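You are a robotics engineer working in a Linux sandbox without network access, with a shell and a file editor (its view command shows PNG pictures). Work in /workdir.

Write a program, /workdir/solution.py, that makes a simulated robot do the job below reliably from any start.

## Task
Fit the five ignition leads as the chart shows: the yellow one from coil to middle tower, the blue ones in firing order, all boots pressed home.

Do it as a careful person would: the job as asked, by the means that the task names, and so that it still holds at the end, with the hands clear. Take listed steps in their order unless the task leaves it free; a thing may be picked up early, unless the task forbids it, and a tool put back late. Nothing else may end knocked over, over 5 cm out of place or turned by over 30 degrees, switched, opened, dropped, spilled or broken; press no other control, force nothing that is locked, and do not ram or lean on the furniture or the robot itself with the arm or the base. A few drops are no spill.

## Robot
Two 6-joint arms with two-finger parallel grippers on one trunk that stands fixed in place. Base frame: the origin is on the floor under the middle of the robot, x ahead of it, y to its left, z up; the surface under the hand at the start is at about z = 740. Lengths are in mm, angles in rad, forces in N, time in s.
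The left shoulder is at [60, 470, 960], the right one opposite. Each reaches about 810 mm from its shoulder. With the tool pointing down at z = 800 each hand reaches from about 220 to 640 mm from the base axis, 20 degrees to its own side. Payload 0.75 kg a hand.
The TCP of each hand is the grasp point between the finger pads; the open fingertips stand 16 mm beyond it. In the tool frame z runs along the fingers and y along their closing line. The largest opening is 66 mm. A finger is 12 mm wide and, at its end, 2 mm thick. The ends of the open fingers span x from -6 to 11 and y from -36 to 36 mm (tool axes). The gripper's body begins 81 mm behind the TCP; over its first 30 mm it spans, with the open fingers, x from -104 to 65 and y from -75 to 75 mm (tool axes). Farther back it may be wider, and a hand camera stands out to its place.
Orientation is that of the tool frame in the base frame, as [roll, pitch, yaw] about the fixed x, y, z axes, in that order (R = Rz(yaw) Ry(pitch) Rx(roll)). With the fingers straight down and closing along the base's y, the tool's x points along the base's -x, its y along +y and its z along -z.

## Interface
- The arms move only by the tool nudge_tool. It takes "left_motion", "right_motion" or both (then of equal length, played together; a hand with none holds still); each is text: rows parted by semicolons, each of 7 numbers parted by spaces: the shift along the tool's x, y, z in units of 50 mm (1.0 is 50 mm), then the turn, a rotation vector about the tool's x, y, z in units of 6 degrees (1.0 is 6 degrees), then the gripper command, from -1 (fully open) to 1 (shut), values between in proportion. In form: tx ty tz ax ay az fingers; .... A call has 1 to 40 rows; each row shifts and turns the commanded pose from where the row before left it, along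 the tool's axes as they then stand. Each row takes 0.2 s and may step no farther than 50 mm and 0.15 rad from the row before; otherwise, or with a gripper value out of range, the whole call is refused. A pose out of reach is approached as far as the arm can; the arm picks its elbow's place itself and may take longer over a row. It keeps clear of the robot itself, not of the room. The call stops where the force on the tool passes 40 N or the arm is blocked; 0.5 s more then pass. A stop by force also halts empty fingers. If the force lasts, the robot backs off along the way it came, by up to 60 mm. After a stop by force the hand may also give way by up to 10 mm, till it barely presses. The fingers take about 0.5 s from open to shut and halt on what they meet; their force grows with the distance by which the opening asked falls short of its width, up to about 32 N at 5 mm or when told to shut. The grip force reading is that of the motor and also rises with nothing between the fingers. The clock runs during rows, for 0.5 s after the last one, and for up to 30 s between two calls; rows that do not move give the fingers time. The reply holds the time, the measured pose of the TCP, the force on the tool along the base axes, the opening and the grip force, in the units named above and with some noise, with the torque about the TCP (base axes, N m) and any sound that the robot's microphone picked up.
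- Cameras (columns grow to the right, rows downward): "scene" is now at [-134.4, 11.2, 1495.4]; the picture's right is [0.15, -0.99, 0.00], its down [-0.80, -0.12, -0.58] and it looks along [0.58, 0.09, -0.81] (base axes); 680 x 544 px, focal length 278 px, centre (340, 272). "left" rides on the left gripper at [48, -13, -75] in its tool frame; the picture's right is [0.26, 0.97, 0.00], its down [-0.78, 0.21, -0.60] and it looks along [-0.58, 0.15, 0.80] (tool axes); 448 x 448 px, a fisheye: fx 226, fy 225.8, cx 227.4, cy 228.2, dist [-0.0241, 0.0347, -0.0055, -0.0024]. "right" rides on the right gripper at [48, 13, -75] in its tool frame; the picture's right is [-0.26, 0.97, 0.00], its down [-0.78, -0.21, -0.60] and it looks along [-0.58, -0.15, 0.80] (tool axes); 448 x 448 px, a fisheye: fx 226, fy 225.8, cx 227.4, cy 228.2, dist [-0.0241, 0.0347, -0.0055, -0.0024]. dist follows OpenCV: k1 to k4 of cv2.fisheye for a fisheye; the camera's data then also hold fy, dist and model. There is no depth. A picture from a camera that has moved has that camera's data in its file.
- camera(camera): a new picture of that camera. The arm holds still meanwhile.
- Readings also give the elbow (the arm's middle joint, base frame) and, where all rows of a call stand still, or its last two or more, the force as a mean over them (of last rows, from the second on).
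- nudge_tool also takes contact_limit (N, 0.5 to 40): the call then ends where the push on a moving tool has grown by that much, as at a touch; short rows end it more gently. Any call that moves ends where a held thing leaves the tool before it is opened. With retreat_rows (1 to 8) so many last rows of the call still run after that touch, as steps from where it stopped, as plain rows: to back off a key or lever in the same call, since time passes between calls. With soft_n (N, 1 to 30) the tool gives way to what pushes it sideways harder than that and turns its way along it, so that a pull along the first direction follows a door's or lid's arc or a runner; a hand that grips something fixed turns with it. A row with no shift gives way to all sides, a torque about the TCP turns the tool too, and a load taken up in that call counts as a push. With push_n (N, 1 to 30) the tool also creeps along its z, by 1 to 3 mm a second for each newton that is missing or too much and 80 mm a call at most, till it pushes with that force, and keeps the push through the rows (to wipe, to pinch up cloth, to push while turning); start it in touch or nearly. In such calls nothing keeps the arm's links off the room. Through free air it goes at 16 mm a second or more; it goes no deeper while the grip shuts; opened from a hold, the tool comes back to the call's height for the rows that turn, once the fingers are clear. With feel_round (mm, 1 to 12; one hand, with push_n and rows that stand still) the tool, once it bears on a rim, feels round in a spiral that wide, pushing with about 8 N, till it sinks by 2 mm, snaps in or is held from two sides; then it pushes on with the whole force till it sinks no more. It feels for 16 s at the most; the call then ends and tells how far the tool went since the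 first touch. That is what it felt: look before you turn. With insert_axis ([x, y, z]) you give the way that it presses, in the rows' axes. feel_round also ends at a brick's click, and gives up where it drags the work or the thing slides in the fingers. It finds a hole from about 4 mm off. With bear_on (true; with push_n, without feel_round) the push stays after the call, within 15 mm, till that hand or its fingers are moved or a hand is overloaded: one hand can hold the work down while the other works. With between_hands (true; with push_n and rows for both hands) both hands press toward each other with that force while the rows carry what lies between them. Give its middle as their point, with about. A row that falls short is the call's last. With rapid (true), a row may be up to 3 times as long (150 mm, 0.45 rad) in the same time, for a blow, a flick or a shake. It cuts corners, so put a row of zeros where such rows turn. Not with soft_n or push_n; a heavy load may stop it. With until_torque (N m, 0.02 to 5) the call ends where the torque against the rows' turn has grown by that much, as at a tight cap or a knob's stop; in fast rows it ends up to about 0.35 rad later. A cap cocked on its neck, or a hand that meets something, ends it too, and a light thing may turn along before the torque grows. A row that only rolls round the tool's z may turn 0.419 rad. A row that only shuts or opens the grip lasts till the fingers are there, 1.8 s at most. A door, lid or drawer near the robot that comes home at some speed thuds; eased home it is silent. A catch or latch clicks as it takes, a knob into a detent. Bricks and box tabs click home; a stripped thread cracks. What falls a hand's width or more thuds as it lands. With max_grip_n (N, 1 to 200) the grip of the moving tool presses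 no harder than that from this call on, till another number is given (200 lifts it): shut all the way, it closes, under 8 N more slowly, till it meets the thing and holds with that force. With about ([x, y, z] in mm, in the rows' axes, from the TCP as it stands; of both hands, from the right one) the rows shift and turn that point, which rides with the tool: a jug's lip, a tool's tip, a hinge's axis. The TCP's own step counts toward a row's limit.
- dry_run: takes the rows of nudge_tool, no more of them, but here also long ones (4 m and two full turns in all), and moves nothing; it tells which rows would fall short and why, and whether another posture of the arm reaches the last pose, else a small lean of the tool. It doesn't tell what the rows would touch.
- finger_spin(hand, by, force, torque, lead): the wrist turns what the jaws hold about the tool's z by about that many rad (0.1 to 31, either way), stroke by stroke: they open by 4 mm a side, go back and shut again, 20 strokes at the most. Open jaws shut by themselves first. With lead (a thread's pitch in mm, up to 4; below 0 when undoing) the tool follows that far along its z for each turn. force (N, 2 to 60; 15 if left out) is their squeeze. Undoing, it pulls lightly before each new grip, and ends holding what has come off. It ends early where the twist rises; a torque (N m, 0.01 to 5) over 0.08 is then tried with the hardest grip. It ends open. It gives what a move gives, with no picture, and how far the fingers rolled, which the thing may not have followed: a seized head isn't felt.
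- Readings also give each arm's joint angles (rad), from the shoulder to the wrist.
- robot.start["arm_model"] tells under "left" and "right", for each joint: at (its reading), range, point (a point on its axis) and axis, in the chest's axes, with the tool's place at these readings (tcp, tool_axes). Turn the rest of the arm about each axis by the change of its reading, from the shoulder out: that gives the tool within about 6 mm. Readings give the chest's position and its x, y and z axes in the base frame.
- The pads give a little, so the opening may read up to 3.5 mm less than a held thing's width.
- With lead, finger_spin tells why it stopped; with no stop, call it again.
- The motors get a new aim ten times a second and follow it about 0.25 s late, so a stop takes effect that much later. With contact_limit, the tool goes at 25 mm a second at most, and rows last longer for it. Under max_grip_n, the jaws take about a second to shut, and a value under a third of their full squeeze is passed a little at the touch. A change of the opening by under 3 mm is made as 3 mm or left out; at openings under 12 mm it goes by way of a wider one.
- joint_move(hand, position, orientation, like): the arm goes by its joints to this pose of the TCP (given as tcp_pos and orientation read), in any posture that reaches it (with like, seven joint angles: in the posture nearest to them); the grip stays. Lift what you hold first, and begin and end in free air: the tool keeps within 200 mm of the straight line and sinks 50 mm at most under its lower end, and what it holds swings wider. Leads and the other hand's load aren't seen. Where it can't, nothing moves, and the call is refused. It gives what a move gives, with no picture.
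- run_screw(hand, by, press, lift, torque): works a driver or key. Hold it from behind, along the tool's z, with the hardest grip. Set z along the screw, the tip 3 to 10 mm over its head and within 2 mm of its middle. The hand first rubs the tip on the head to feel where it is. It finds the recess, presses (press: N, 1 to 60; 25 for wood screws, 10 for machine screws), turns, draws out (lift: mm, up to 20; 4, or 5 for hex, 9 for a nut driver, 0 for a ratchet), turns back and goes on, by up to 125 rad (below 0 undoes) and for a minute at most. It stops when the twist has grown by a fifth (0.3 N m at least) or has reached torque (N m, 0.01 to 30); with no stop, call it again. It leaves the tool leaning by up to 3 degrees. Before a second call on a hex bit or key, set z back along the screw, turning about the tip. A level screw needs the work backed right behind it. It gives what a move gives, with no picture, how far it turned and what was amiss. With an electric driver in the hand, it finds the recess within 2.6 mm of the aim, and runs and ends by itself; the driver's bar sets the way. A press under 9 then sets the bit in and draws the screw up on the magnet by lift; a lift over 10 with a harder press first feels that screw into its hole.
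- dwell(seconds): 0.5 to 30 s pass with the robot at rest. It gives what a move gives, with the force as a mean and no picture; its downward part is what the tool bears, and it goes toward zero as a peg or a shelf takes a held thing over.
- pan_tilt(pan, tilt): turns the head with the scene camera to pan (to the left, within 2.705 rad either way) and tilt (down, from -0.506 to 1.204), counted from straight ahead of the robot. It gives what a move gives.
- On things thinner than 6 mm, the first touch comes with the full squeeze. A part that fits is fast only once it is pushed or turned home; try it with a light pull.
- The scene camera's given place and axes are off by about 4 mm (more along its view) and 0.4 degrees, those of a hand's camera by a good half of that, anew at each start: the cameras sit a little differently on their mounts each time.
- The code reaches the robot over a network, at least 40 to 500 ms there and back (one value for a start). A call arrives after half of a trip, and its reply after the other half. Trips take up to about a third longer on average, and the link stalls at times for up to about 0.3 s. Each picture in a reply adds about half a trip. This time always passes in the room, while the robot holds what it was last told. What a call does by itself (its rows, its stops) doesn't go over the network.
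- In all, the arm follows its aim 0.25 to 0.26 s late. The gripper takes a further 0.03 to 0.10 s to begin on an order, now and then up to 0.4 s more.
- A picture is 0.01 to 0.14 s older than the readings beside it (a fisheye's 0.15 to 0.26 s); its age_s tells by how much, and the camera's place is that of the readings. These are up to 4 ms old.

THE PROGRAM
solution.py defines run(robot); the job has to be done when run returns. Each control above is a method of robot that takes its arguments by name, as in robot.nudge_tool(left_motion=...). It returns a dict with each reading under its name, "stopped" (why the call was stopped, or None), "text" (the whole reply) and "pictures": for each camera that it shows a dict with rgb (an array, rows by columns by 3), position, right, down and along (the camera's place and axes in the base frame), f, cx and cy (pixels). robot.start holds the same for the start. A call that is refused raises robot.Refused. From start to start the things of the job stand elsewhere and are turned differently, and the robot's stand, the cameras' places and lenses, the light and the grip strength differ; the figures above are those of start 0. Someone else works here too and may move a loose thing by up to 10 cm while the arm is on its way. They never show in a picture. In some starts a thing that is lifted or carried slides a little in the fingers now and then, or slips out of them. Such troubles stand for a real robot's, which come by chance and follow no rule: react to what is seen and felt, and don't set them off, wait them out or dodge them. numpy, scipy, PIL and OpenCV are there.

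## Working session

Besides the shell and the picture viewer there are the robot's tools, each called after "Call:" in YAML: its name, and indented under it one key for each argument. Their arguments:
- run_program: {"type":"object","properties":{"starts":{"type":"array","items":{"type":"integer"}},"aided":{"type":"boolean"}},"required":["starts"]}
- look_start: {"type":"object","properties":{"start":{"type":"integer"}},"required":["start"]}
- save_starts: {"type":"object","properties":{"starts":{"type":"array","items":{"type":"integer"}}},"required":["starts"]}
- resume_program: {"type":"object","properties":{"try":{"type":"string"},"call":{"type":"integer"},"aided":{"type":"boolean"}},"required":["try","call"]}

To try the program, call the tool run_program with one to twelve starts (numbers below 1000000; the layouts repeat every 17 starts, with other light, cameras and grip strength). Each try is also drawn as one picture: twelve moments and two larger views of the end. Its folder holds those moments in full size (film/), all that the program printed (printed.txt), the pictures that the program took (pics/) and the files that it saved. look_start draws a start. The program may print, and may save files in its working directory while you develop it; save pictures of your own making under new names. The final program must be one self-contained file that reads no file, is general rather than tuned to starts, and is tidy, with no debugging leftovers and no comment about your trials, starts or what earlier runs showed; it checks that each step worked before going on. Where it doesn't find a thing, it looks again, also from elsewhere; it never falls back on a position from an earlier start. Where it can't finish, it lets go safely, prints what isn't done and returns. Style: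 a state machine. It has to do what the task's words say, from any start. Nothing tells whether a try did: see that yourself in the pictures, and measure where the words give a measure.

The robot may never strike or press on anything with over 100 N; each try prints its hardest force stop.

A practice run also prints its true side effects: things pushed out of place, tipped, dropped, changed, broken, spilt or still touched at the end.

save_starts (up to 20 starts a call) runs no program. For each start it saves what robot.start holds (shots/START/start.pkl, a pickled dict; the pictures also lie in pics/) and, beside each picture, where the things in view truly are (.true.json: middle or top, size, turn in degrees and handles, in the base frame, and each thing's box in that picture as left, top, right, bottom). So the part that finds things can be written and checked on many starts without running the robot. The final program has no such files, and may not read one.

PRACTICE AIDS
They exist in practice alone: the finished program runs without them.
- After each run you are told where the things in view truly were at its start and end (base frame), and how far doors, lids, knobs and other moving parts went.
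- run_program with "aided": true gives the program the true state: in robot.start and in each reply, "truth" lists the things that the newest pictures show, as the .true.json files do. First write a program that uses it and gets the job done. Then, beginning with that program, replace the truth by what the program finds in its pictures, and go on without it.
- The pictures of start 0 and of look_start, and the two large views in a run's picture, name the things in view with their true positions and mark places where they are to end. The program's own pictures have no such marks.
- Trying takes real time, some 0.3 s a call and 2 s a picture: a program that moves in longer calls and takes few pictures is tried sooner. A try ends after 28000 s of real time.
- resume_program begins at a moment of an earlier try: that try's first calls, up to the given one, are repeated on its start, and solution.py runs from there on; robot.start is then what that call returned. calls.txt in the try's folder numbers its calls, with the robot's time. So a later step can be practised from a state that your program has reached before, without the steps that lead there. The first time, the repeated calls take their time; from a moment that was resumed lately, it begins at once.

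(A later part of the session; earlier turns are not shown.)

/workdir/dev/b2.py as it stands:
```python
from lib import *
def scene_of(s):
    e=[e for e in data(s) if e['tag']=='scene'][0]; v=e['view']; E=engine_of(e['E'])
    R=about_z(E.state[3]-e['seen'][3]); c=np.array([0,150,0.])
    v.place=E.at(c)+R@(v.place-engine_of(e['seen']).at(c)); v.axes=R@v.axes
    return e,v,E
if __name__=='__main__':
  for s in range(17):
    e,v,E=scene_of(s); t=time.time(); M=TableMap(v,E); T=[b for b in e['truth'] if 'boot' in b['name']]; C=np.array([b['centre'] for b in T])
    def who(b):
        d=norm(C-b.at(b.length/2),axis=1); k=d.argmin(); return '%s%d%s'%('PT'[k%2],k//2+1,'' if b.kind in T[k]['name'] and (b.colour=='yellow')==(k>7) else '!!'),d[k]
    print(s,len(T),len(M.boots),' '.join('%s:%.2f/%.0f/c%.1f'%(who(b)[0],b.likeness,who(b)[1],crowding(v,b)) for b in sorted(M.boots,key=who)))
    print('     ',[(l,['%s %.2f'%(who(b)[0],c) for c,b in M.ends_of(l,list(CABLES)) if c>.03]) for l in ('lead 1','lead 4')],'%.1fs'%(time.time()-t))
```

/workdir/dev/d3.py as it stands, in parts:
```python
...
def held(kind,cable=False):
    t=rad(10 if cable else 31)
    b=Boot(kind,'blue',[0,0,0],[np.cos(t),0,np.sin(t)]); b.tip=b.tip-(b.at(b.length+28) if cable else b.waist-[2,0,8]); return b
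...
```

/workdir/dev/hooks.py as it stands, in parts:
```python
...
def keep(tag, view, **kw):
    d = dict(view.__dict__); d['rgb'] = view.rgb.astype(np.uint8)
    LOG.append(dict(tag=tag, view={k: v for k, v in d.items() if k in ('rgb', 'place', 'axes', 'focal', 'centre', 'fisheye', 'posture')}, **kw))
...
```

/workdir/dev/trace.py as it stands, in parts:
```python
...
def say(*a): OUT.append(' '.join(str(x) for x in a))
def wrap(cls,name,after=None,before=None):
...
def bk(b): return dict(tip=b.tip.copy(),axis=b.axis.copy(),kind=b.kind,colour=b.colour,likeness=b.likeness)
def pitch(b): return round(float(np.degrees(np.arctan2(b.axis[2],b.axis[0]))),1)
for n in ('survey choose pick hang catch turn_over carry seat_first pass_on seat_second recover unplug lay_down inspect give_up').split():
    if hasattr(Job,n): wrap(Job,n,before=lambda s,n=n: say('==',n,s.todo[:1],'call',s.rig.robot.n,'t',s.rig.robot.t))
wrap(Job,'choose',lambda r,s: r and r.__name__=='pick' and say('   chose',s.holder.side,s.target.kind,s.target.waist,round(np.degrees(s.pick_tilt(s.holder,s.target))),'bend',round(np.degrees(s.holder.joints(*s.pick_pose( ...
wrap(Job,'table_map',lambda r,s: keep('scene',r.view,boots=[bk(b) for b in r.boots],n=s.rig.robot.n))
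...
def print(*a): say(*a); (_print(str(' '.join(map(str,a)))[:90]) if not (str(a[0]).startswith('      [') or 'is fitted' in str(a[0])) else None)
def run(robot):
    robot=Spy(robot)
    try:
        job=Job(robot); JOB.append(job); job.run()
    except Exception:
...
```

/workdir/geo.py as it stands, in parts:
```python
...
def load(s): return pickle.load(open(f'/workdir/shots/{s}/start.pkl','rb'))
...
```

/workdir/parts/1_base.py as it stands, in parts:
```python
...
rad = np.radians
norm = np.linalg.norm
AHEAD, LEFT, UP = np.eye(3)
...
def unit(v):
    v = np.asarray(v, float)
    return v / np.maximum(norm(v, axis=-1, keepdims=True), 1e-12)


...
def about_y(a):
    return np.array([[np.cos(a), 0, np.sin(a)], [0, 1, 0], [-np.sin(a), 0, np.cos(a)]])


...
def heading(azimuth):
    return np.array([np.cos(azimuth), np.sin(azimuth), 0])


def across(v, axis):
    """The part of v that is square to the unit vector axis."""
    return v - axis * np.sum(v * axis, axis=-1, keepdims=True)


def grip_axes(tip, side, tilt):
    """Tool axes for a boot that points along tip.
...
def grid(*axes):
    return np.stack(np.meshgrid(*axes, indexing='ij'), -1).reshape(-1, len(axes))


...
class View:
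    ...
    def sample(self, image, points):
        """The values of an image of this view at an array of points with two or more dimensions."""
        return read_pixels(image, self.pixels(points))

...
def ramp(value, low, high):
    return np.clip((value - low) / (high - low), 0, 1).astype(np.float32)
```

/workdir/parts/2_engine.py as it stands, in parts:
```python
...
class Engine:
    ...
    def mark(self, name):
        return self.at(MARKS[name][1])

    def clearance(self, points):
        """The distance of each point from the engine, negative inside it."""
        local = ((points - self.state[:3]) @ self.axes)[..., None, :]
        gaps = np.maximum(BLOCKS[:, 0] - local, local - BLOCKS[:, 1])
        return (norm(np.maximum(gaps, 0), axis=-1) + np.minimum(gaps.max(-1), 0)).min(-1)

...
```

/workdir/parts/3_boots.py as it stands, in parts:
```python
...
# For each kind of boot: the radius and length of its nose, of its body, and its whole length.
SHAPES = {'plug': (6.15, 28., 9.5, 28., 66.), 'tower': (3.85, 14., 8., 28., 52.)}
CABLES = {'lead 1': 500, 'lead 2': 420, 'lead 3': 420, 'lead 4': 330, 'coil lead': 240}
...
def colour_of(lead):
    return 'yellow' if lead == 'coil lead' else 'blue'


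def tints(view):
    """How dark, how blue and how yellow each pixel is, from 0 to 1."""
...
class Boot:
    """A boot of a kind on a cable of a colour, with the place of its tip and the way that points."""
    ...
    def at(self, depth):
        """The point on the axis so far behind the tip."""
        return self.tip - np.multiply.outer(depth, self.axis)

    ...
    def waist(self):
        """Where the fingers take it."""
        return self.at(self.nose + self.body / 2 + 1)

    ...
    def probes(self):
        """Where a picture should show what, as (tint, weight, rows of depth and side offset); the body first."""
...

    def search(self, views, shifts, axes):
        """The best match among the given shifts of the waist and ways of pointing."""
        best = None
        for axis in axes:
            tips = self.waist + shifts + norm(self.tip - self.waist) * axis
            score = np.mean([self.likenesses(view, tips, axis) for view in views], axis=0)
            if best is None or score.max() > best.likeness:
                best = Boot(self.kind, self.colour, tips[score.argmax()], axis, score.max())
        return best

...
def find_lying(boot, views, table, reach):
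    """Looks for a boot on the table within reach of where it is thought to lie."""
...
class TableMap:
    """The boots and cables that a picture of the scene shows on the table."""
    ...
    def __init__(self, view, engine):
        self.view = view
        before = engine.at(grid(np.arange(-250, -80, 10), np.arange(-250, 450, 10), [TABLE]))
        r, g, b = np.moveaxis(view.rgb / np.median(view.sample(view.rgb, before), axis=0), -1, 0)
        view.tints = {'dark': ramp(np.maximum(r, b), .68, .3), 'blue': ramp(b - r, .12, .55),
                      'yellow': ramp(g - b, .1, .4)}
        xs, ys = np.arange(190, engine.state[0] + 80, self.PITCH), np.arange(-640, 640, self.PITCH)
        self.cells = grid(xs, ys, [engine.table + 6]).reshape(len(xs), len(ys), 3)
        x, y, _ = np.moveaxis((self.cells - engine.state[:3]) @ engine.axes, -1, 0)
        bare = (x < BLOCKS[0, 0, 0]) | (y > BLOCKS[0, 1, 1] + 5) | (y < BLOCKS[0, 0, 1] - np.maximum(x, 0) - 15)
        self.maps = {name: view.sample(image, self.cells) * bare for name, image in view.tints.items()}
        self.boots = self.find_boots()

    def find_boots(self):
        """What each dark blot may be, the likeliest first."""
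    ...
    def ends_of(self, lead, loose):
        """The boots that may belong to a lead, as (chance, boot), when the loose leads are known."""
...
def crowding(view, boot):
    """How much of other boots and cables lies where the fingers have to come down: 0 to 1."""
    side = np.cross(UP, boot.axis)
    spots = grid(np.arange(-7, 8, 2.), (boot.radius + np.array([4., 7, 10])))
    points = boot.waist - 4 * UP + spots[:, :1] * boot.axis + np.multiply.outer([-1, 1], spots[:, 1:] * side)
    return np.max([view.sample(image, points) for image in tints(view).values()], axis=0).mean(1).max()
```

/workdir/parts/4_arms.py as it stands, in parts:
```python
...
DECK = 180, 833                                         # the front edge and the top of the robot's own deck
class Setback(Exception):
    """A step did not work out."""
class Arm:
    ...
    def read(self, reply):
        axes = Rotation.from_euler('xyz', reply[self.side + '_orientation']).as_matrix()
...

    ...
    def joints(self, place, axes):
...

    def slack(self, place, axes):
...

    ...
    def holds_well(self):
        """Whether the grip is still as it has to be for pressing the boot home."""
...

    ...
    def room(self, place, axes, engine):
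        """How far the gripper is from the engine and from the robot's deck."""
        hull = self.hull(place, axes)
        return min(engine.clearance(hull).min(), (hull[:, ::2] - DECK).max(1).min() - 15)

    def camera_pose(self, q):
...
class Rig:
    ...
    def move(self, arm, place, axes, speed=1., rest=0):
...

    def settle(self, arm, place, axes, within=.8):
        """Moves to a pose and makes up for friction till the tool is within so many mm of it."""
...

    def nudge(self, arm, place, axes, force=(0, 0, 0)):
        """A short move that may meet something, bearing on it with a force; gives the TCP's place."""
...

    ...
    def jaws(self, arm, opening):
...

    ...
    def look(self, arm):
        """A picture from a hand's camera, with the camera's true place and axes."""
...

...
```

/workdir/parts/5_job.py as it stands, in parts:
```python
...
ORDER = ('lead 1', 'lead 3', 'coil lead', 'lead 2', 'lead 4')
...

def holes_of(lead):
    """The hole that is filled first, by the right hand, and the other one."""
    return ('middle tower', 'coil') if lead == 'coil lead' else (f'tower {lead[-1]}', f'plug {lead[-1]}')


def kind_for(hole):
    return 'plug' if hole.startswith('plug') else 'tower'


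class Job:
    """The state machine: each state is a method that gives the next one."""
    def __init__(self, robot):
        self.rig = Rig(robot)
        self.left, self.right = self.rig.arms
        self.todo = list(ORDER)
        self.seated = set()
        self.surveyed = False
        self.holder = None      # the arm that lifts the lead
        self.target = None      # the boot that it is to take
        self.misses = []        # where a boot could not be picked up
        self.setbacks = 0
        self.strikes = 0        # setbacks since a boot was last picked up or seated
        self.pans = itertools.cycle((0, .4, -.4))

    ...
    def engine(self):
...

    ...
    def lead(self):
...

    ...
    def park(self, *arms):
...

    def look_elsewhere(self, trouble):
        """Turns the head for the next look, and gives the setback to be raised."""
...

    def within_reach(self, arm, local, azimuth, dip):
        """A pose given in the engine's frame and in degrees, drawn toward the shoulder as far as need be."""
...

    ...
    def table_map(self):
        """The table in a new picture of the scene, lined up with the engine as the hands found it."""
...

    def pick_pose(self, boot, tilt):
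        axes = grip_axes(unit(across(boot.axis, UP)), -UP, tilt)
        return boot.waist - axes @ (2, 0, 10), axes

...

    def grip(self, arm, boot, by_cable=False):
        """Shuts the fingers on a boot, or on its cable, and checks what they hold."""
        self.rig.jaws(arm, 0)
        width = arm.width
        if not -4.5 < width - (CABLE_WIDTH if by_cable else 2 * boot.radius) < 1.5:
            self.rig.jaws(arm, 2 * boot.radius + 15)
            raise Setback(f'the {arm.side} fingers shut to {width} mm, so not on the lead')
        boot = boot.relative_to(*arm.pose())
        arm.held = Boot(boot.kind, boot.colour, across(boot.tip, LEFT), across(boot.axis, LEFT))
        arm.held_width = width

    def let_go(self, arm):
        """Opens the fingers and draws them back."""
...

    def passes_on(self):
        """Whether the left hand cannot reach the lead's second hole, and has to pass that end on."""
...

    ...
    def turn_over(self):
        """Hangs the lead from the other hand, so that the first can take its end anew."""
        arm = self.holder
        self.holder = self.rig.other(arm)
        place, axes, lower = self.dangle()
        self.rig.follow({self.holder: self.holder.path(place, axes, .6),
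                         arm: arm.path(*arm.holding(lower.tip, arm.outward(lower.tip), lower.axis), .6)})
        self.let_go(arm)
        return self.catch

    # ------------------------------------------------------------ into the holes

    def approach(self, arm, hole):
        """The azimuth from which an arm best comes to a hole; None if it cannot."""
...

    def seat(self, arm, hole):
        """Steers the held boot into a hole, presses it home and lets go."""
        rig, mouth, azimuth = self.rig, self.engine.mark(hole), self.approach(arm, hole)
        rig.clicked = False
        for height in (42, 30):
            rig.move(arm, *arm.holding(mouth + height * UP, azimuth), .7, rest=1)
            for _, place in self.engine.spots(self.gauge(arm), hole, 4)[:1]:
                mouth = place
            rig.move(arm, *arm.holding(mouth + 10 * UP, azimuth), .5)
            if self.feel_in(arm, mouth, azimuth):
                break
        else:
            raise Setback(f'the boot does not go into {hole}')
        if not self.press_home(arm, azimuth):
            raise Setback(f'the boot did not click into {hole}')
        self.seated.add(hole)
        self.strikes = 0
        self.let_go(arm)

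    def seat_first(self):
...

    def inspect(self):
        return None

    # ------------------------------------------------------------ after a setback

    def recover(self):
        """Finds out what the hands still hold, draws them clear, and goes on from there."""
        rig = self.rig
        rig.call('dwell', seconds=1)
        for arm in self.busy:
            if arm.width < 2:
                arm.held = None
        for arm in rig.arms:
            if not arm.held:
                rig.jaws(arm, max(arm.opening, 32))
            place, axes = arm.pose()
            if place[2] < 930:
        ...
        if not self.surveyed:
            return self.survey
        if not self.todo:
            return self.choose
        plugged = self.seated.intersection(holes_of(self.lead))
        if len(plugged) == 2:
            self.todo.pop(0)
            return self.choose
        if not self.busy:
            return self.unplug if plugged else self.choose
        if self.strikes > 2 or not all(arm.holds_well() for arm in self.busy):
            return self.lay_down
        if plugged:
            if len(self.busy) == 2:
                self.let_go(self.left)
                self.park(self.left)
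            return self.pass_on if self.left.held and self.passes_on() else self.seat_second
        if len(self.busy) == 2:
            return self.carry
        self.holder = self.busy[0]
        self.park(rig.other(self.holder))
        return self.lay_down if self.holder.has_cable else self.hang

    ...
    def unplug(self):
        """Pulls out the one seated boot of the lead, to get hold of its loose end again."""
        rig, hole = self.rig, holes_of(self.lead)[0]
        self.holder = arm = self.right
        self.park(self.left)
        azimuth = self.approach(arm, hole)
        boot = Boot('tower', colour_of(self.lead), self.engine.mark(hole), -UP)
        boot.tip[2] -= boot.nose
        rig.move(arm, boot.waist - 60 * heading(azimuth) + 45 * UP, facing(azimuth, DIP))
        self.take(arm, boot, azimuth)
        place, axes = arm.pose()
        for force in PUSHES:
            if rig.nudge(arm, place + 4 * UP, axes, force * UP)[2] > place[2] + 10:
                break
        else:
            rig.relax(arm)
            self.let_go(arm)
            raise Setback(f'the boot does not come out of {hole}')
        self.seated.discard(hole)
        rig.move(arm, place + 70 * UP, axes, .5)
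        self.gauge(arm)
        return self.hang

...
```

```bash
cd /workdir && grep -l "pop" runs/02*/trace.txt; grep -h "heard" runs/02[1-5]*/trace.txt | sed 's/.*heard/heard/' | sort | uniq -c; cp -r parts parts_bak7 && python3 - <<'E'
import re
def sub(f,a,b):
    s=open(f).read(); assert s.count(a)==1,(f,a,s.count(a)); open(f,'w').write(s.replace(a,b))
B='parts/3_boots.py'; A='parts/4_arms.py'; J='parts/5_job.py'
sub(B,"'tower': (3.85,","'tower': (3.95,")
sub(B,"""        self.boots = self.find_boots()
""","""        wood = view.sample(ramp(r, .6, .8) * ramp(np.abs(b - r), .3, .2), self.cells - 6 * UP)
        self.ys, self.edge = ys, xs[(cv2.blur(wood, (81, 1)) > .5).argmax(0)]
        self.boots = [boot for boot in self.find_boots() if self.margin(boot.waist) > -25]

    def margin(self, place):
        \"\"\"How far a place is from the table's front edge.\"\"\"
        return place[0] - np.interp(place[1], self.ys, self.edge)

    def at_edge(self, boot):
        return min(self.margin(boot.tip), self.margin(boot.at(boot.length))) < 25

    def landing(self, boot):
        \"\"\"A place for a boot farther in on the table, with as little in the way as may be.\"\"\"
        margins = np.arange(65, 150, 5)
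        places = boot.waist + np.outer(margins - self.margin(boot.waist), AHEAD)
        patches = places[:, None] + grid(np.arange(-18, 19, 3), np.arange(-40, 41, 5), [-4])
        clutter = np.max([self.view.sample(image, patches) for image in self.view.tints.values()], axis=0).mean(1)
        return places[(clutter + margins / 1000).argmin()]
""")
sub(A,'''        """How far the gripper is from the engine and from the robot's deck."""
        hull = self.hull(place, axes)
        return min(engine.clearance(hull).min(), (hull[:, ::2] - DECK).max(1).min() - 15)
''','''        """How far the gripper is from the engine, and from the robot's deck both truly and as its motors tell."""
        hull = self.hull(place, axes)
        both = np.r_[hull, self.hull(*self.chain.pose(self.joints(place, axes)))]
        return min(engine.clearance(hull).min(), (both[:, ::2] - DECK).max(1).min())
''')
s=open(J).read()
a=s.index("    def pick_pose(self"); b=s.index("    def grip(self")
s=s[:a]+'''    def pick_pose(self, boot, tilt, roll):
        """The pose for a boot on the table: the fingers lean toward its tip, and the gripper away from the robot."""
        axes = grip_axes(unit(across(boot.axis, UP)), about_y(roll) @ -UP, tilt)
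        return boot.waist - axes @ (2, 0, 10 + 12 * np.tan(roll)), axes

    def pick_slant(self, arm, boot):
        """The best tilt and roll with which an arm can take a boot off the table; None if it cannot."""
        for roll, tilt in rad(grid([0, 7, 14, 20, 26], [32, 26, 18, 8, -5, -20])):
            place, axes = self.pick_pose(boot, tilt, roll)
            if (min(arm.slack(place + height * UP, axes) for height in (-5, 60, 120)) > .08
                    and arm.room(place, axes, self.engine) > 10):
                return tilt, roll
        return None

    def owner(self, boot, arm):
        """The arm on whose side a boot belongs, if the given arm has it."""
        return arm if boot.colour == 'yellow' else self.left if boot.kind == 'plug' else self.right

    def tries_at(self, boot):
        return sum(norm(boot.waist - place) < 25 for place in self.tried)

    def choose(self):
        """Decides which boot is picked up, and by which hand: one at the table's edge, or else one of the next lead."""
        self.park(*self.rig.arms)
        if not self.todo:
            return self.inspect
        table = self.table_map()
        urgent = [(2., boot) for boot in table.boots if table.at_edge(boot) and self.tries_at(boot) < 2]
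        options = []
        for chance, boot in urgent + table.ends_of(self.lead, self.todo):
            for arm in self.rig.arms:
                slant = self.pick_slant(arm, boot)
                if slant:
                    tilt, roll = slant
                    own = self.owner(boot, arm) is arm
                    stays = tilt > rad(22) and not roll and not (arm is self.left and self.passes_on())
                    worth = 4 * chance + boot.likeness + 2 * own + .7 * stays + .5 * tilt - roll
                    worth -= 2 * crowding(table.view, boot) + 1.5 * self.tries_at(boot)
                    options.append((worth, arm, boot, chance > 1 or roll > rad(10) and self.tries_at(boot) < 2))
        if not options:
            raise self.look_elsewhere(f'no boot of {self.lead} is in sight and in reach')
        _, self.holder, self.target, too_near = max(options, key=lambda option: option[0])
        self.landing = table.landing(self.target) if too_near else None
        return self.pick

    def pick(self):
        """Takes the chosen boot off the table."""
        rig, arm, boot = self.rig, self.holder, self.target
        slant = self.pick_slant(arm, boot)
        self.tried.append(boot.waist)
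        arm.opening = 66
        for height, reach in ((120, 30), (60, 6)):
            place, axes = self.pick_pose(boot, *slant)
            rig.move(arm, place + height * UP, axes, rest=1)
            boot = find_lying(boot, [rig.look(arm)], self.engine.table, reach)
            slant = self.pick_slant(arm, boot)
            if boot.likeness < .72 or not slant:
                raise Setback('the boot is not where it was seen')
        place, axes = self.pick_pose(boot, *slant)
        arm.opening = 2 * boot.radius + 15 - 14 * slant[1]
        rig.move(arm, place + 20 * UP, axes, .6)
        rig.settle(arm, place + 8 * UP, axes, 1.2)
        for height in range(5, -9, -2):
            above = rig.nudge(arm, place + height * UP, axes)[2] - place[2]
            if height + 1.6 < above < 2.5:
                break
        if above > 5:
            raise Setback('the fingers do not get down to the table')
        self.grip(arm, boot)
        self.strikes = 0
        if self.landing is not None:
            return self.draw_in
        rig.move(arm, place + 70 * UP, axes, .5)
        self.tried.pop()
        return self.hang

    def draw_in(self):
        """Sets a boot down again away from the table's edge, keeping it low."""
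        arm = self.holder
        place, axes = arm.pose()
        self.rig.move(arm, place + (8, 0, 25), axes, .4)
        axes = grip_axes(np.sign(self.target.axis[1]) * LEFT, -UP, rad(25))
        for height in (30, 8):
            self.rig.move(arm, self.landing + height * UP - axes @ arm.held.waist, axes, .4)
        self.let_go(arm)
        return self.choose

'''+s[b:]
s=s.replace("""        self.misses = []        # where a boot could not be picked up
""","""        self.landing = None     # where that is set down again, if it only has to come away from the edge
        self.tried = []         # where a boot was reached for without its lead being lifted
""")
s=s.replace('''        self.seated.add(hole)
        self.strikes = 0
        self.let_go(arm)
''','''        self.let_go(arm)
        if not self.stands(hole, [rig.look(arm)]):
            raise Setback(f'the boot did not stay in {hole}')
        self.seated.add(hole)
        self.strikes = 0
''')
s=s.replace('''    def seat(self, arm, hole):''','''    def fitted(self, hole, colour='blue'):
        """A boot as it stands when it is home in a hole."""
        boot = Boot('plug' if hole.startswith('plug') else 'tower', colour, self.engine.mark(hole), -UP)
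        boot.tip[2] -= boot.nose
        return boot

    def stands(self, hole, views):
        """Whether no view shows a gap where a hole's boot should stand."""
        return all(self.fitted(hole).cover(view) > .6 for view in views)

    def seat(self, arm, hole):''')
s=s.replace('''def kind_for(hole):
    return 'plug' if hole.startswith('plug') else 'tower'


''','')
s=s.replace('''    def inspect(self):
        return None
''','''    def inspect(self):
        """Looks at all ten boots once more, and takes the hands away."""
        for arm in self.rig.arms:
            views = []
            for pose in INSPECTION[arm.side]:
                self.rig.move(arm, *self.within_reach(arm, *pose), .7, rest=1)
                views.append(self.rig.look(arm))
            self.park(arm)
            self.seated -= {hole for hole in self.seated
                            if hole.startswith('plug') == (arm is self.left) and not self.stands(hole, views)}
        self.todo = [lead for lead in ORDER if not self.seated.issuperset(holes_of(lead))]
        if self.todo:
            raise Setback(f'a boot of {self.lead} has come out')
        print('all five leads are fitted')
        return None
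''')
s=s.replace('''

def holes_of(lead):''','''INSPECTION = {'left': (((-200, 330, 890), -15, 58), ((-200, 210, 890), -15, 58)),
              'right': (((-200, 20, 890), 15, 58), ((-180, -120, 890), 35, 58))}


def holes_of(lead):''',1)
s=s.replace('''        if not self.busy:
            return self.unplug if plugged else self.choose
        if self.strikes > 2 or not all(arm.holds_well() for arm in self.busy):
            return self.lay_down
''','''        if not self.busy:
            return self.unplug if plugged else self.choose
        if self.landing is not None and self.strikes <= 2:
            return self.draw_in
        if self.strikes > 2 or not all(arm.holds_well() for arm in self.busy):
            return self.lay_down
''')
a=s.index("        rig, hole = self.rig, holes_of(self.lead)[0]"); b=s.index("        rig.move(arm, boot.waist - 60 * heading(azimuth) + 45 * UP")
s=s[:a]+'''        rig, (hole,) = self.rig, self.seated.intersection(holes_of(self.lead))
        boot = self.fitted(hole, colour_of(self.lead))
        self.holder = arm = self.left if boot.kind == 'plug' and not self.passes_on() else self.right
        self.park(*rig.arms)
        azimuth = self.approach(arm, hole)
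'''+s[b:]
open(J,'w').write(s)
sub(B,'''    def search(self, views, shifts, axes):''','''    def cover(self, view):
        """The share of the body's place in the picture that rubber or cable fills."""
        rows, side = self.probes()[0][2], unit(np.cross(self.axis, self.tip - view.place))
        points = self.at(rows[:, 0]) + rows[:, 1:] * side
        return np.max([view.sample(image, points) for image in tints(view).values()], axis=0).mean()

    def search(self, views, shifts, axes):''')
T='dev/trace.py'
sub(T,"'survey choose pick hang","'survey choose pick draw_in hang")
s=open(T).read(); a=s.index("wrap(Job,'choose'"); b=s.index("\n",a)
s=s[:a]+"""wrap(Job,'choose',lambda r,s: r and r.__name__=='pick' and say('   chose',s.holder.side,s.target.kind,s.target.waist,np.degrees(s.pick_slant(s.holder,s.target)),'landing',s.landing))
wrap(Job,'stands',lambda r,s,h,V: (say('   stands',h,[round(float(s.fitted(h).cover(v)),2) for v in V]),[keep('stands',v,hole=h,E=s.engine.state.copy(),**bk(s.fitted(h))) for v in V if len(V)==1 or h in('plug 1','coil')]))"""+s[b:]
open(T,'w').write(s)
E
grep -n "kind_for\|misses\b" parts/5_job.py; sed -n 10,26p parts/5_job.py
cat > dev/edge2.py <<'E'
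from b2 import *
class R: pass
for s in range(17):
    e,v,E=scene_of(s); M=TableMap(v,E)
    r=R(); r.start=pickle.load(open(f'/workdir/shots/{s}/start.pkl','rb')); J=Job(r); J.rig.engine=E
    J.park=lambda *a:None; J.table_map=lambda:M
    T=[b for b in e['truth'] if 'boot' in b['name']]; C=np.array([b['centre'] for b in T])
    who=lambda b:(lambda k:'%s%d'%('PT'[k%2],k//2+1))(norm(C-b.at(b.length/2),axis=1).argmin())
    t=time.time(); J.choose()
    print(s,len(M.boots),M.edge[50::100],[(who(b),b.kind,round(float(b.likeness),2),round(float(M.margin(b.waist)))) for b in M.boots if M.at_edge(b)],J.holder.side,who(J.target),J.target.waist.round(),np.degrees(J.pick_slant(J.holder,J.target)),J.landing,'%.1f'%(time.time()-t))
E
cd dev && python3 edge2.py
```

```text
runs/022_start5/trace.txt
runs/025_start3/trace.txt
      2 heard: pop']
      1 heard: snap', 'stopped in row 3 (left hand): the force on the tool passed its limit at 44 N (the readings are from after the stop); the commanded pose is now the measured one']
      1 heard: snap', 'stopped in row 3 (right hand): the force on the tool passed its limit at 40 N (the readings are from after the stop); the commanded pose is now the measured one']
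     88 heard: snap']
      1 heard: thud']
      1 heard: thud, thud']
      1 heard: thud, thud, thud, thud']
PUSHES = (4, 9, 13, 17, 21, 24, 27, 30)
PATIENCE = 30           # so many setbacks end the attempt
# Views of the engine for each arm: the TCP in the engine's frame, the azimuth and the dip in degrees.
SURVEY = {'left': (((-120, 270, 1000), -10, 80), ((-55, 330, 905), -5, 60), ((-30, 225, 895), -15, 42),
                   ((-20, 430, 910), -75, 65), ((-190, 230, 890), -15, 58)),
          'right': (((-95, 50, 980), 20, 80), ((-45, 0, 920), 5, 62), ((-25, 0, 895), -8, 42),
                    ((-50, -150, 930), 70, 70), ((-190, 20, 890), 5, 58))}
INSPECTION = {'left': (((-200, 330, 890), -15, 58), ((-200, 210, 890), -15, 58)),
              'right': (((-200, 20, 890), 15, 58), ((-180, -120, 890), 35, 58))}


def holes_of(lead):
    """The hole that is filled first, by the right hand, and the other one."""
    return ('middle tower', 'coil') if lead == 'coil lead' else (f'tower {lead[-1]}', f'plug {lead[-1]}')


class Job:
0 10 [240.  235.  232.5 227.5 225. ] [] left P1 [292. 258. 749.] [32.  0.] None 0.2
1 10 [237.5 242.5 235.  235.  235. ] [] right T1 [ 300. -338.  748.] [32.  0.] None 0.2
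2 11 [237.5 242.5 242.5 240.  240. ] [] right T1 [ 283. -300.  749.] [32.  0.] None 0.2
3 11 [270.  270.  270.  267.5 267.5] [] right T1 [ 356. -410.  749.] [32.  0.] None 0.2
4 10 [242.5 247.5 247.5 240.  240. ] [] right T1 [ 335. -240.  748.] [32.  0.] None 0.2
5 10 [240.  240.  237.5 232.5 230. ] [] right T1 [ 330. -405.  749.] [32.  0.] None 0.2
6 10 [272.5 272.5 275.  277.5 277.5] [] right T1 [ 338. -358.  749.] [32.  0.] None 0.2
7 11 [222.5 227.5 227.5 232.5 235. ] [('T2', 'plug', 0.92, -2), ('T2', 'tower', 0.91, 0)] right T2 [ 227. -229.  748.] [32.  7.] [ 307.5  -229.5   748.37] 0.3
8 10 [235.  237.5 232.5 230.  230. ] [] left P1 [266. 275. 749.] [32.  0.] None 0.2
9 10 [242.5 240.  237.5 232.5 235. ] [('P2', 'plug', 0.94, 36)] left P2 [270. 393. 748.] [32.  0.] [305.   393.   748.05] 0.2
10 10 [230.  235.  235.  230.  227.5] [] left P1 [272. 277. 748.] [32.  0.] None 0.2
11 10 [232.5 232.5 230.  235.  232.5] [('T2', 'tower', 0.97, 33)] right T2 [263. -22. 748.] [18.  0.] [305.   -22.5  748.21] 0.2
12 10 [235.  237.5 237.5 237.5 237.5] [] right T1 [ 300. -178.  748.] [32.  0.] None 0.2
13 10 [270.  270.  267.5 267.5 267.5] [] right T1 [ 320. -414.  749.] [32.  0.] None 0.2
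14 10 [222.5 227.5 230.  227.5 232.5] [] right T1 [ 298. -240.  748.] [32.  0.] None 0.2
15 11 [222.5 222.5 225.  225.  227.5] [] left P1 [280. 206. 747.] [32.  0.] None 0.2
16 10 [225.  230.  230.  232.5 232.5] [] right T1 [ 275. -350.  748.] [32.  0.] None 0.2
```

```bash
cd /workdir && cat > dev/ed.py <<'E'
def sub(f,a,b):
    f={'1':'parts/1_base.py','E':'parts/2_engine.py','B':'parts/3_boots.py','A':'parts/4_arms.py','J':'parts/5_job.py','T':'dev/trace.py'}.get(f,f)
    s=open(f).read(); assert s.count(a)==1,(f,a,s.count(a)); open(f,'w').write(s.replace(a,b))
E
PYTHONPATH=dev python3 - <<'E'
from ed import sub
sub('J',"""        self.todo = list(ORDER)
        self.seated = set()
""","""        self.seated = set()     # the holes in which a boot has clicked home
""")
sub('J','''    @property
    def lead(self):
        return self.todo[0]
''','''    @property
    def todo(self):
        return [lead for lead in ORDER if not self.seated.issuperset(holes_of(lead))]

    @property
    def lead(self):
        return self.todo[0]

    @property
    def plugged(self):
        """The hole in which the present lead sits with one end, if any."""
        return next((hole for hole in holes_of(self.lead) if hole in self.seated), None)
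''')
sub('J','''            return self.inspect
        table = self.table_map()''','''            return self.inspect
        if self.plugged:
            return self.unplug
        table = self.table_map()''')
sub('J','''        self.rig.jaws(arm, 2 * arm.held.radius + 13)
        arm.held = None
''','''        boot, arm.held = arm.held, None
        self.rig.jaws(arm, 2 * boot.radius + 13)
''')
sub('J','''        self.let_go(arm)
        if not self.stands(hole, [rig.look(arm)]):
            raise Setback(f'the boot did not stay in {hole}')
        self.seated.add(hole)
        self.strikes = 0
''','''        self.seated.add(hole)
        self.strikes = 0
        self.let_go(arm)
        if not self.stands(hole, [rig.look(arm)]):
            self.seated.discard(hole)
            raise Setback(f'the boot did not stay in {hole}')
''')
sub('J','''        self.seat(arm, hole)
        print(f'{self.todo.pop(0)} is fitted')
''','''        self.seat(arm, hole)
''')
sub('J','''        self.todo = [lead for lead in ORDER if not self.seated.issuperset(holes_of(lead))]
        if self.todo:''','''        if self.todo:''')
sub('J','''        if not self.todo:
            return self.choose
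        plugged = self.seated.intersection(holes_of(self.lead))
        if len(plugged) == 2:
            self.todo.pop(0)
            return self.choose
        if not self.busy:
            return self.unplug if plugged else self.choose
''','''        if not self.busy:
            return self.choose
''')
sub('J','''        if plugged:
            if len(self.busy) == 2:''','''        if self.plugged:
            if len(self.busy) == 2:''')
sub('J','''        plugged = self.seated.intersection(holes_of(self.lead))
        if plugged and len(self.busy) == 2:''','''        if self.plugged and len(self.busy) == 2:''')
sub('J','''        if plugged:
            tip = ''','''        if self.plugged:
            tip = ''')
sub('J','''        return self.unplug if plugged else self.choose
''','''        return self.choose
''')
sub('J','''        rig, (hole,) = self.rig, self.seated.intersection(holes_of(self.lead))
''','''        rig, hole = self.rig, self.plugged
''')
sub('J','''        self.park(*rig.arms)
        azimuth = self.approach(arm, hole)
''','''        self.landing, azimuth = None, self.approach(arm, hole)
''')
E
sed -n '/def recover/,$p' parts/5_job.py; ./build.sh hooks trace
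```

```text
    def recover(self):
        """Finds out what the hands still hold, draws them clear, and goes on from there."""
        rig = self.rig
        rig.call('dwell', seconds=1)
        for arm in self.busy:
            if arm.width < 2:
                arm.held = None
        for arm in rig.arms:
            if not arm.held:
                rig.jaws(arm, max(arm.opening, 32))
            place, axes = arm.pose()
            if place[2] < 930:
                rig.move(arm, place + (45 * UP if arm.held else -60 * axes[:, 2]), axes, .5)
        if not self.surveyed:
            return self.survey
        if not self.busy:
            return self.choose
        if self.landing is not None and self.strikes <= 2:
            return self.draw_in
        if self.strikes > 2 or not all(arm.holds_well() for arm in self.busy):
            return self.lay_down
        if self.plugged:
            if len(self.busy) == 2:
                self.let_go(self.left)
                self.park(self.left)
            return self.pass_on if self.left.held and self.passes_on() else self.seat_second
        if len(self.busy) == 2:
            return self.carry
        self.holder = self.busy[0]
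        self.park(rig.other(self.holder))
        return self.lay_down if self.holder.has_cable else self.hang

    def laid(self, arm, way, y):
        """The pose in which an arm's boot is just over the table, pointing a way, with its cable beginning at y."""
        axes = grip_axes(way, -UP, rad(25))
        root = axes @ arm.held.at(arm.held.length)
        return np.array([self.lane, y - root[1], self.engine.table + 28]), axes

    def lay_down(self):
        """Puts down what the hands hold, stretched out along the table, to begin this lead afresh."""
        rig, length, arm = self.rig, CABLES[self.lead], self.busy[0]
        if self.plugged and len(self.busy) == 2:
            self.let_go(self.left)
            arm = self.right
        if len(self.busy) == 1:
            self.park(rig.other(arm))
        if self.plugged:
            tip = self.engine.at(min(.8 * length, 260) * heading(arm.sign * rad(130)) + 785 * UP)
            for height in (110, 0):
                rig.move(arm, *arm.holding(tip + height * UP, arm.outward(tip), .4 * arm.sign * LEFT - UP), .5)
        elif len(self.busy) == 2:
            rig.follow({arm: arm.path(*self.laid(arm, arm.sign * LEFT, arm.sign * (length / 2 - 12)), .5)
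                        for arm in self.busy})
        elif self.owner(arm.held, arm) is arm:
            self.lift(arm)
            rig.move(arm, *self.laid(arm, arm.sign * LEFT, arm.sign * (length + 10)), .4)
        else:
            place, axes = self.laid(arm, -arm.sign * LEFT, 20 * arm.sign)
            for height in (120, 0):
                rig.move(arm, place + height * UP, axes, .5)
        for arm in self.busy:
            self.let_go(arm)
        self.strikes = 0
        return self.choose

    def unplug(self):
        """Pulls out the one seated boot of the lead, to get hold of its loose end again."""
        rig, hole = self.rig, self.plugged
        boot = self.fitted(hole, colour_of(self.lead))
        self.holder = arm = self.left if boot.kind == 'plug' and not self.passes_on() else self.right
        self.landing, azimuth = None, self.approach(arm, hole)
        rig.move(arm, boot.waist - 60 * heading(azimuth) + 45 * UP, facing(azimuth, DIP))
        self.take(arm, boot, azimuth)
        place, axes = arm.pose()
        for force in PUSHES:
            if rig.nudge(arm, place + 4 * UP, axes, force * UP)[2] > place[2] + 10:
                break
        else:
            rig.relax(arm)
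            self.let_go(arm)
            raise Setback(f'the boot does not come out of {hole}')
        self.seated.discard(hole)
        rig.move(arm, place + 70 * UP, axes, .5)
        self.gauge(arm)
        return self.hang

    def give_up(self):
        """Lets go of everything, takes the hands away and tells what is left."""
        steps = [self.lay_down] * bool(self.busy) + [lambda arm=arm: self.rig.jaws(arm, 40) for arm in self.rig.arms]
        for step in steps + [lambda arm=arm: self.park(arm) for arm in self.rig.arms]:
            try:
                step()
            except Setback as trouble:
                print(f'give_up: {trouble}')
        print('not done:', ', '.join(self.todo) or 'the last check')
        return None


def run(robot):
    Job(robot).run()
```

Call:
run_program:
  starts: [7,9,11,10]
  aided: true

```text
start 7: the program ran to its end; ended at 953 s after 520 calls; force stops 0; side effects: none; picture: runs/027_start7/film.png
truly, at the start (base frame, mm): blue plug lead middle [288.0, -205.0, 744.0]; plug boot middle [283.0, 76.0, 749.0], turned -179.0 degrees; tower boot middle [295.0, -479.0, 748.0], turned -179.0 degrees; blue plug lead middle [290.0, -5.0, 747.0]; plug boot middle [286.0, 233.0, 749.0], turned -173.0 degrees; tower boot middle [235.0, -229.0, 748.0], turned 153.0 degrees; blue plug lead middle [353.0, -164.0, 744.0]; plug boot middle [356.0, 77.0, 749.0], turned 179.0 degrees; tower boot middle [347.0, -397.0, 748.0], turned 176.0 degrees; blue plug lead middle [439.0, 80.0, 745.0]; plug boot middle [462.0, 275.0, 749.0], turned 173.0 degrees; tower boot middle [417.0, -108.0, 748.0], turned 173.0 degrees; yellow coil lead middle [402.0, -377.0, 745.0]; tower boot middle [392.0, -233.0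, 748.0], turned -176.0 degrees; tower boot middle [412.0, -520.0, 748.0], turned -176.0 degrees; wiring chart middle [747.0, -96.0, 873.0], turned -98.0 degrees
truly, at the end (base frame, mm): blue plug lead middle [555.0, -30.0, 955.0]; plug boot middle [525.0, 125.0, 821.0], turned -156.0 degrees; tower boot middle [550.0, -205.0, 846.0], turned 24.0 degrees; blue plug lead middle [550.0, -138.0, 951.0]; plug boot middle [525.0, -35.0, 821.0], turned 178.0 degrees; tower boot middle [550.0, -255.0, 846.0], turned 19.0 degrees; blue plug lead middle [526.0, -80.0, 946.0]; plug boot middle [525.0, 45.0, 821.0], turned -157.0 degrees; tower boot middle [500.0, -205.0, 846.0], turned 21.0 degrees; blue plug lead middle [513.0, -183.0, 936.0]; plug boot middle [525.0, -115.0, 821.0], turned 164.0 degrees; tower boot middle [500.0, -255.0, 848.0], turned 38.0 degrees; yellow coil lead middle [539.0, -289.0, 925.0]; tower boot middle [525.0, -230.0, 846.0], turned -155.0 degrees; tower boot middle [530.0, -342.0, 858.0], turned 100.0 degrees
all five leads are fitted

start 9: the program ran to its end; ended at 934 s after 566 calls; force stops 0; side effects: none; picture: runs/027_start9/film.png
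truly, at the start (base frame, mm): blue plug lead middle [259.0, 16.0, 744.0]; plug boot middle [259.0, 297.0, 749.0], turned -180.0 degrees; tower boot middle [260.0, -258.0, 748.0], turned -180.0 degrees; blue plug lead middle [302.0, 166.0, 744.0]; plug boot middle [269.0, 405.0, 749.0], turned -172.0 degrees; tower boot middle [335.0, -65.0, 748.0], turned -172.0 degrees; blue plug lead middle [351.0, -110.0, 744.0]; plug boot middle [366.0, 130.0, 749.0], turned 176.0 degrees; tower boot middle [336.0, -344.0, 748.0], turned 176.0 degrees; blue plug lead middle [414.0, 184.0, 745.0]; plug boot middle [413.0, 380.0, 749.0], turned -180.0 degrees; tower boot middle [415.0, -5.0, 748.0], turned -180.0 degrees; yellow coil lead middle [418.0, -256.0, 745.0]; tower boot middle [411.0, -112.0, 748.0], turned -177.0 degrees; tower boot middle [425.0, -399.0, 748.0], turned -177.0 degrees
truly, at the end (base frame, mm): blue plug lead middle [554.0, 70.0, 955.0]; plug boot middle [525.0, 225.0, 821.0], turned -157.0 degrees; tower boot middle [550.0, -105.0, 846.0], turned 22.0 degrees; blue plug lead middle [546.0, -44.0, 952.0]; plug boot middle [525.0, 65.0, 821.0], turned -158.0 degrees; tower boot middle [550.0, -155.0, 846.0], turned 22.0 degrees; blue plug lead middle [528.0, 20.0, 946.0]; plug boot middle [525.0, 145.0, 821.0], turned -158.0 degrees; tower boot middle [500.0, -105.0, 846.0], turned 22.0 degrees; blue plug lead middle [515.0, -83.0, 936.0]; plug boot middle [525.0, -15.0, 821.0], turned -179.0 degrees; tower boot middle [500.0, -155.0, 846.0], turned 22.0 degrees; yellow coil lead middle [543.0, -194.0, 920.0]; tower boot middle [530.0, -242.0, 858.0], turned -87.0 degrees; tower boot middle [525.0, -130.0, 846.0], turned 23.0 degrees
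all five leads are fitted

start 11: the program ran to its end; ended at 137 s after 74 calls; force stops 0; side effects: none; picture: runs/027_start11/film.png
truly, at the start (base frame, mm): blue plug lead middle [351.0, 37.0, 744.0]; plug boot middle [379.0, 317.0, 749.0], turned 177.0 degrees; tower boot middle [322.0, -235.0, 748.0], turned 174.0 degrees; blue plug lead middle [314.0, 197.0, 744.0]; plug boot middle [330.0, 437.0, 749.0], turned -179.0 degrees; tower boot middle [261.0, -29.0, 748.0], turned 161.0 degrees; blue plug lead middle [345.0, -96.0, 747.0]; plug boot middle [291.0, 137.0, 750.0], turned -168.0 degrees; tower boot middle [357.0, -329.0, 748.0], turned 177.0 degrees; blue plug lead middle [399.0, 214.0, 745.0]; plug boot middle [396.0, 410.0, 749.0], turned -179.0 degrees; tower boot middle [402.0, 25.0, 748.0], turned -179.0 degrees; yellow coil lead middle [403.0, -192.0, 745.0]; tower boot middle [399.0, -48.0, 748.0], turned -178.0 degrees; tower boot middle [407.0, -336.0, 748.0], turned -178.0 degrees
truly, at the end (base frame, mm): blue plug lead middle [351.0, 37.0, 744.0]; plug boot middle [379.0, 317.0, 749.0], turned 177.0 degrees; tower boot middle [322.0, -235.0, 748.0], turned 174.0 degrees; blue plug lead middle [321.0, 204.0, 744.0]; plug boot middle [331.0, 445.0, 749.0], turned 180.0 degrees; tower boot middle [305.0, -30.0, 748.0], turned 176.0 degrees; blue plug lead middle [347.0, -96.0, 747.0]; plug boot middle [295.0, 138.0, 749.0], turned -167.0 degrees; tower boot middle [358.0, -328.0, 748.0], turned 177.0 degrees; blue plug lead middle [399.0, 214.0, 745.0]; plug boot middle [396.0, 410.0, 749.0], turned -179.0 degrees; tower boot middle [402.0, 25.0, 748.0], turned -179.0 degrees; yellow coil lead middle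 [403.0, -192.0, 745.0]; tower boot middle [399.0, -48.0, 748.0], turned -178.0 degrees; tower boot middle [407.0, -336.0, 748.0], turned -178.0 degrees
draw_in: a pose is out of the right arm's reach
recover: a pose is out of the right arm's reach
recover: a pose is out of the right arm's reach
recover: a pose is out of the right arm's reach
recover: a pose is out of the right arm's reach
recover: a pose is out of the right arm's reach
recover: a pose is out of the right arm's reach
recover: a pose is out of the right arm's reach
not done: lead 1, lead 3, coil lead, lead 2, lead 4

start 10: the program ran to its end; ended at 1032 s after 738 calls; force stops 0; side effects: none; picture: runs/027_start10/film.png
truly, at the start (base frame, mm): blue plug lead middle [269.0, 1.0, 744.0]; plug boot middle [276.0, 282.0, 749.0], turned 179.0 degrees; tower boot middle [262.0, -273.0, 748.0], turned 179.0 degrees; blue plug lead middle [322.0, 135.0, 744.0]; plug boot middle [312.0, 376.0, 749.0], turned -178.0 degrees; tower boot middle [330.0, -99.0, 748.0], turned -178.0 degrees; blue plug lead middle [345.0, -79.0, 744.0]; plug boot middle [372.0, 161.0, 749.0], turned 173.0 degrees; tower boot middle [318.0, -311.0, 748.0], turned 173.0 degrees; blue plug lead middle [392.0, 218.0, 745.0]; plug boot middle [381.0, 414.0, 749.0], turned -177.0 degrees; tower boot middle [404.0, 30.0, 748.0], turned -177.0 degrees; yellow coil lead middle [435.0, -206.0, 745.0]; tower boot middle [426.0, -62.0, 748.0], turned -176.0 degrees; tower boot middle [444.0, -350.0, 748.0], turned -176.0 degrees
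truly, at the end (base frame, mm): blue plug lead middle [550.0, 109.0, 956.0]; plug boot middle [525.0, 275.0, 821.0], turned -156.0 degrees; tower boot middle [550.0, -55.0, 846.0], turned 17.0 degrees; blue plug lead middle [547.0, 7.0, 951.0]; plug boot middle [525.0, 115.0, 821.0], turned -147.0 degrees; tower boot middle [550.0, -105.0, 846.0], turned 19.0 degrees; blue plug lead middle [345.0, -79.0, 744.0]; plug boot middle [372.0, 161.0, 749.0], turned 174.0 degrees; tower boot middle [318.0, -311.0, 748.0], turned 173.0 degrees; blue plug lead middle [392.0, 218.0, 745.0]; plug boot middle [381.0, 414.0, 749.0], turned -177.0 degrees; tower boot middle [401.0, 29.0, 748.0], turned -179.0 degrees; yellow coil lead middle [419.0, 3.0, 745.0]; tower boot middle [440.0, 140.0, 750.0], turned -23.0 degrees; tower boot middle [444.0, -136.0, 750.0], turned 176.0 degrees
seat_first: the boot does not go into middle tower
seat_first: the boot does not go into middle tower
seat_first: the boot does not go into middle tower
lay_down: an arm fell short
lay_down: an arm fell short
recover: an arm fell short
recover: an arm fell short
recover: an arm fell short
give_up: an arm fell short
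not done: coil lead, lead 2, lead 4
```

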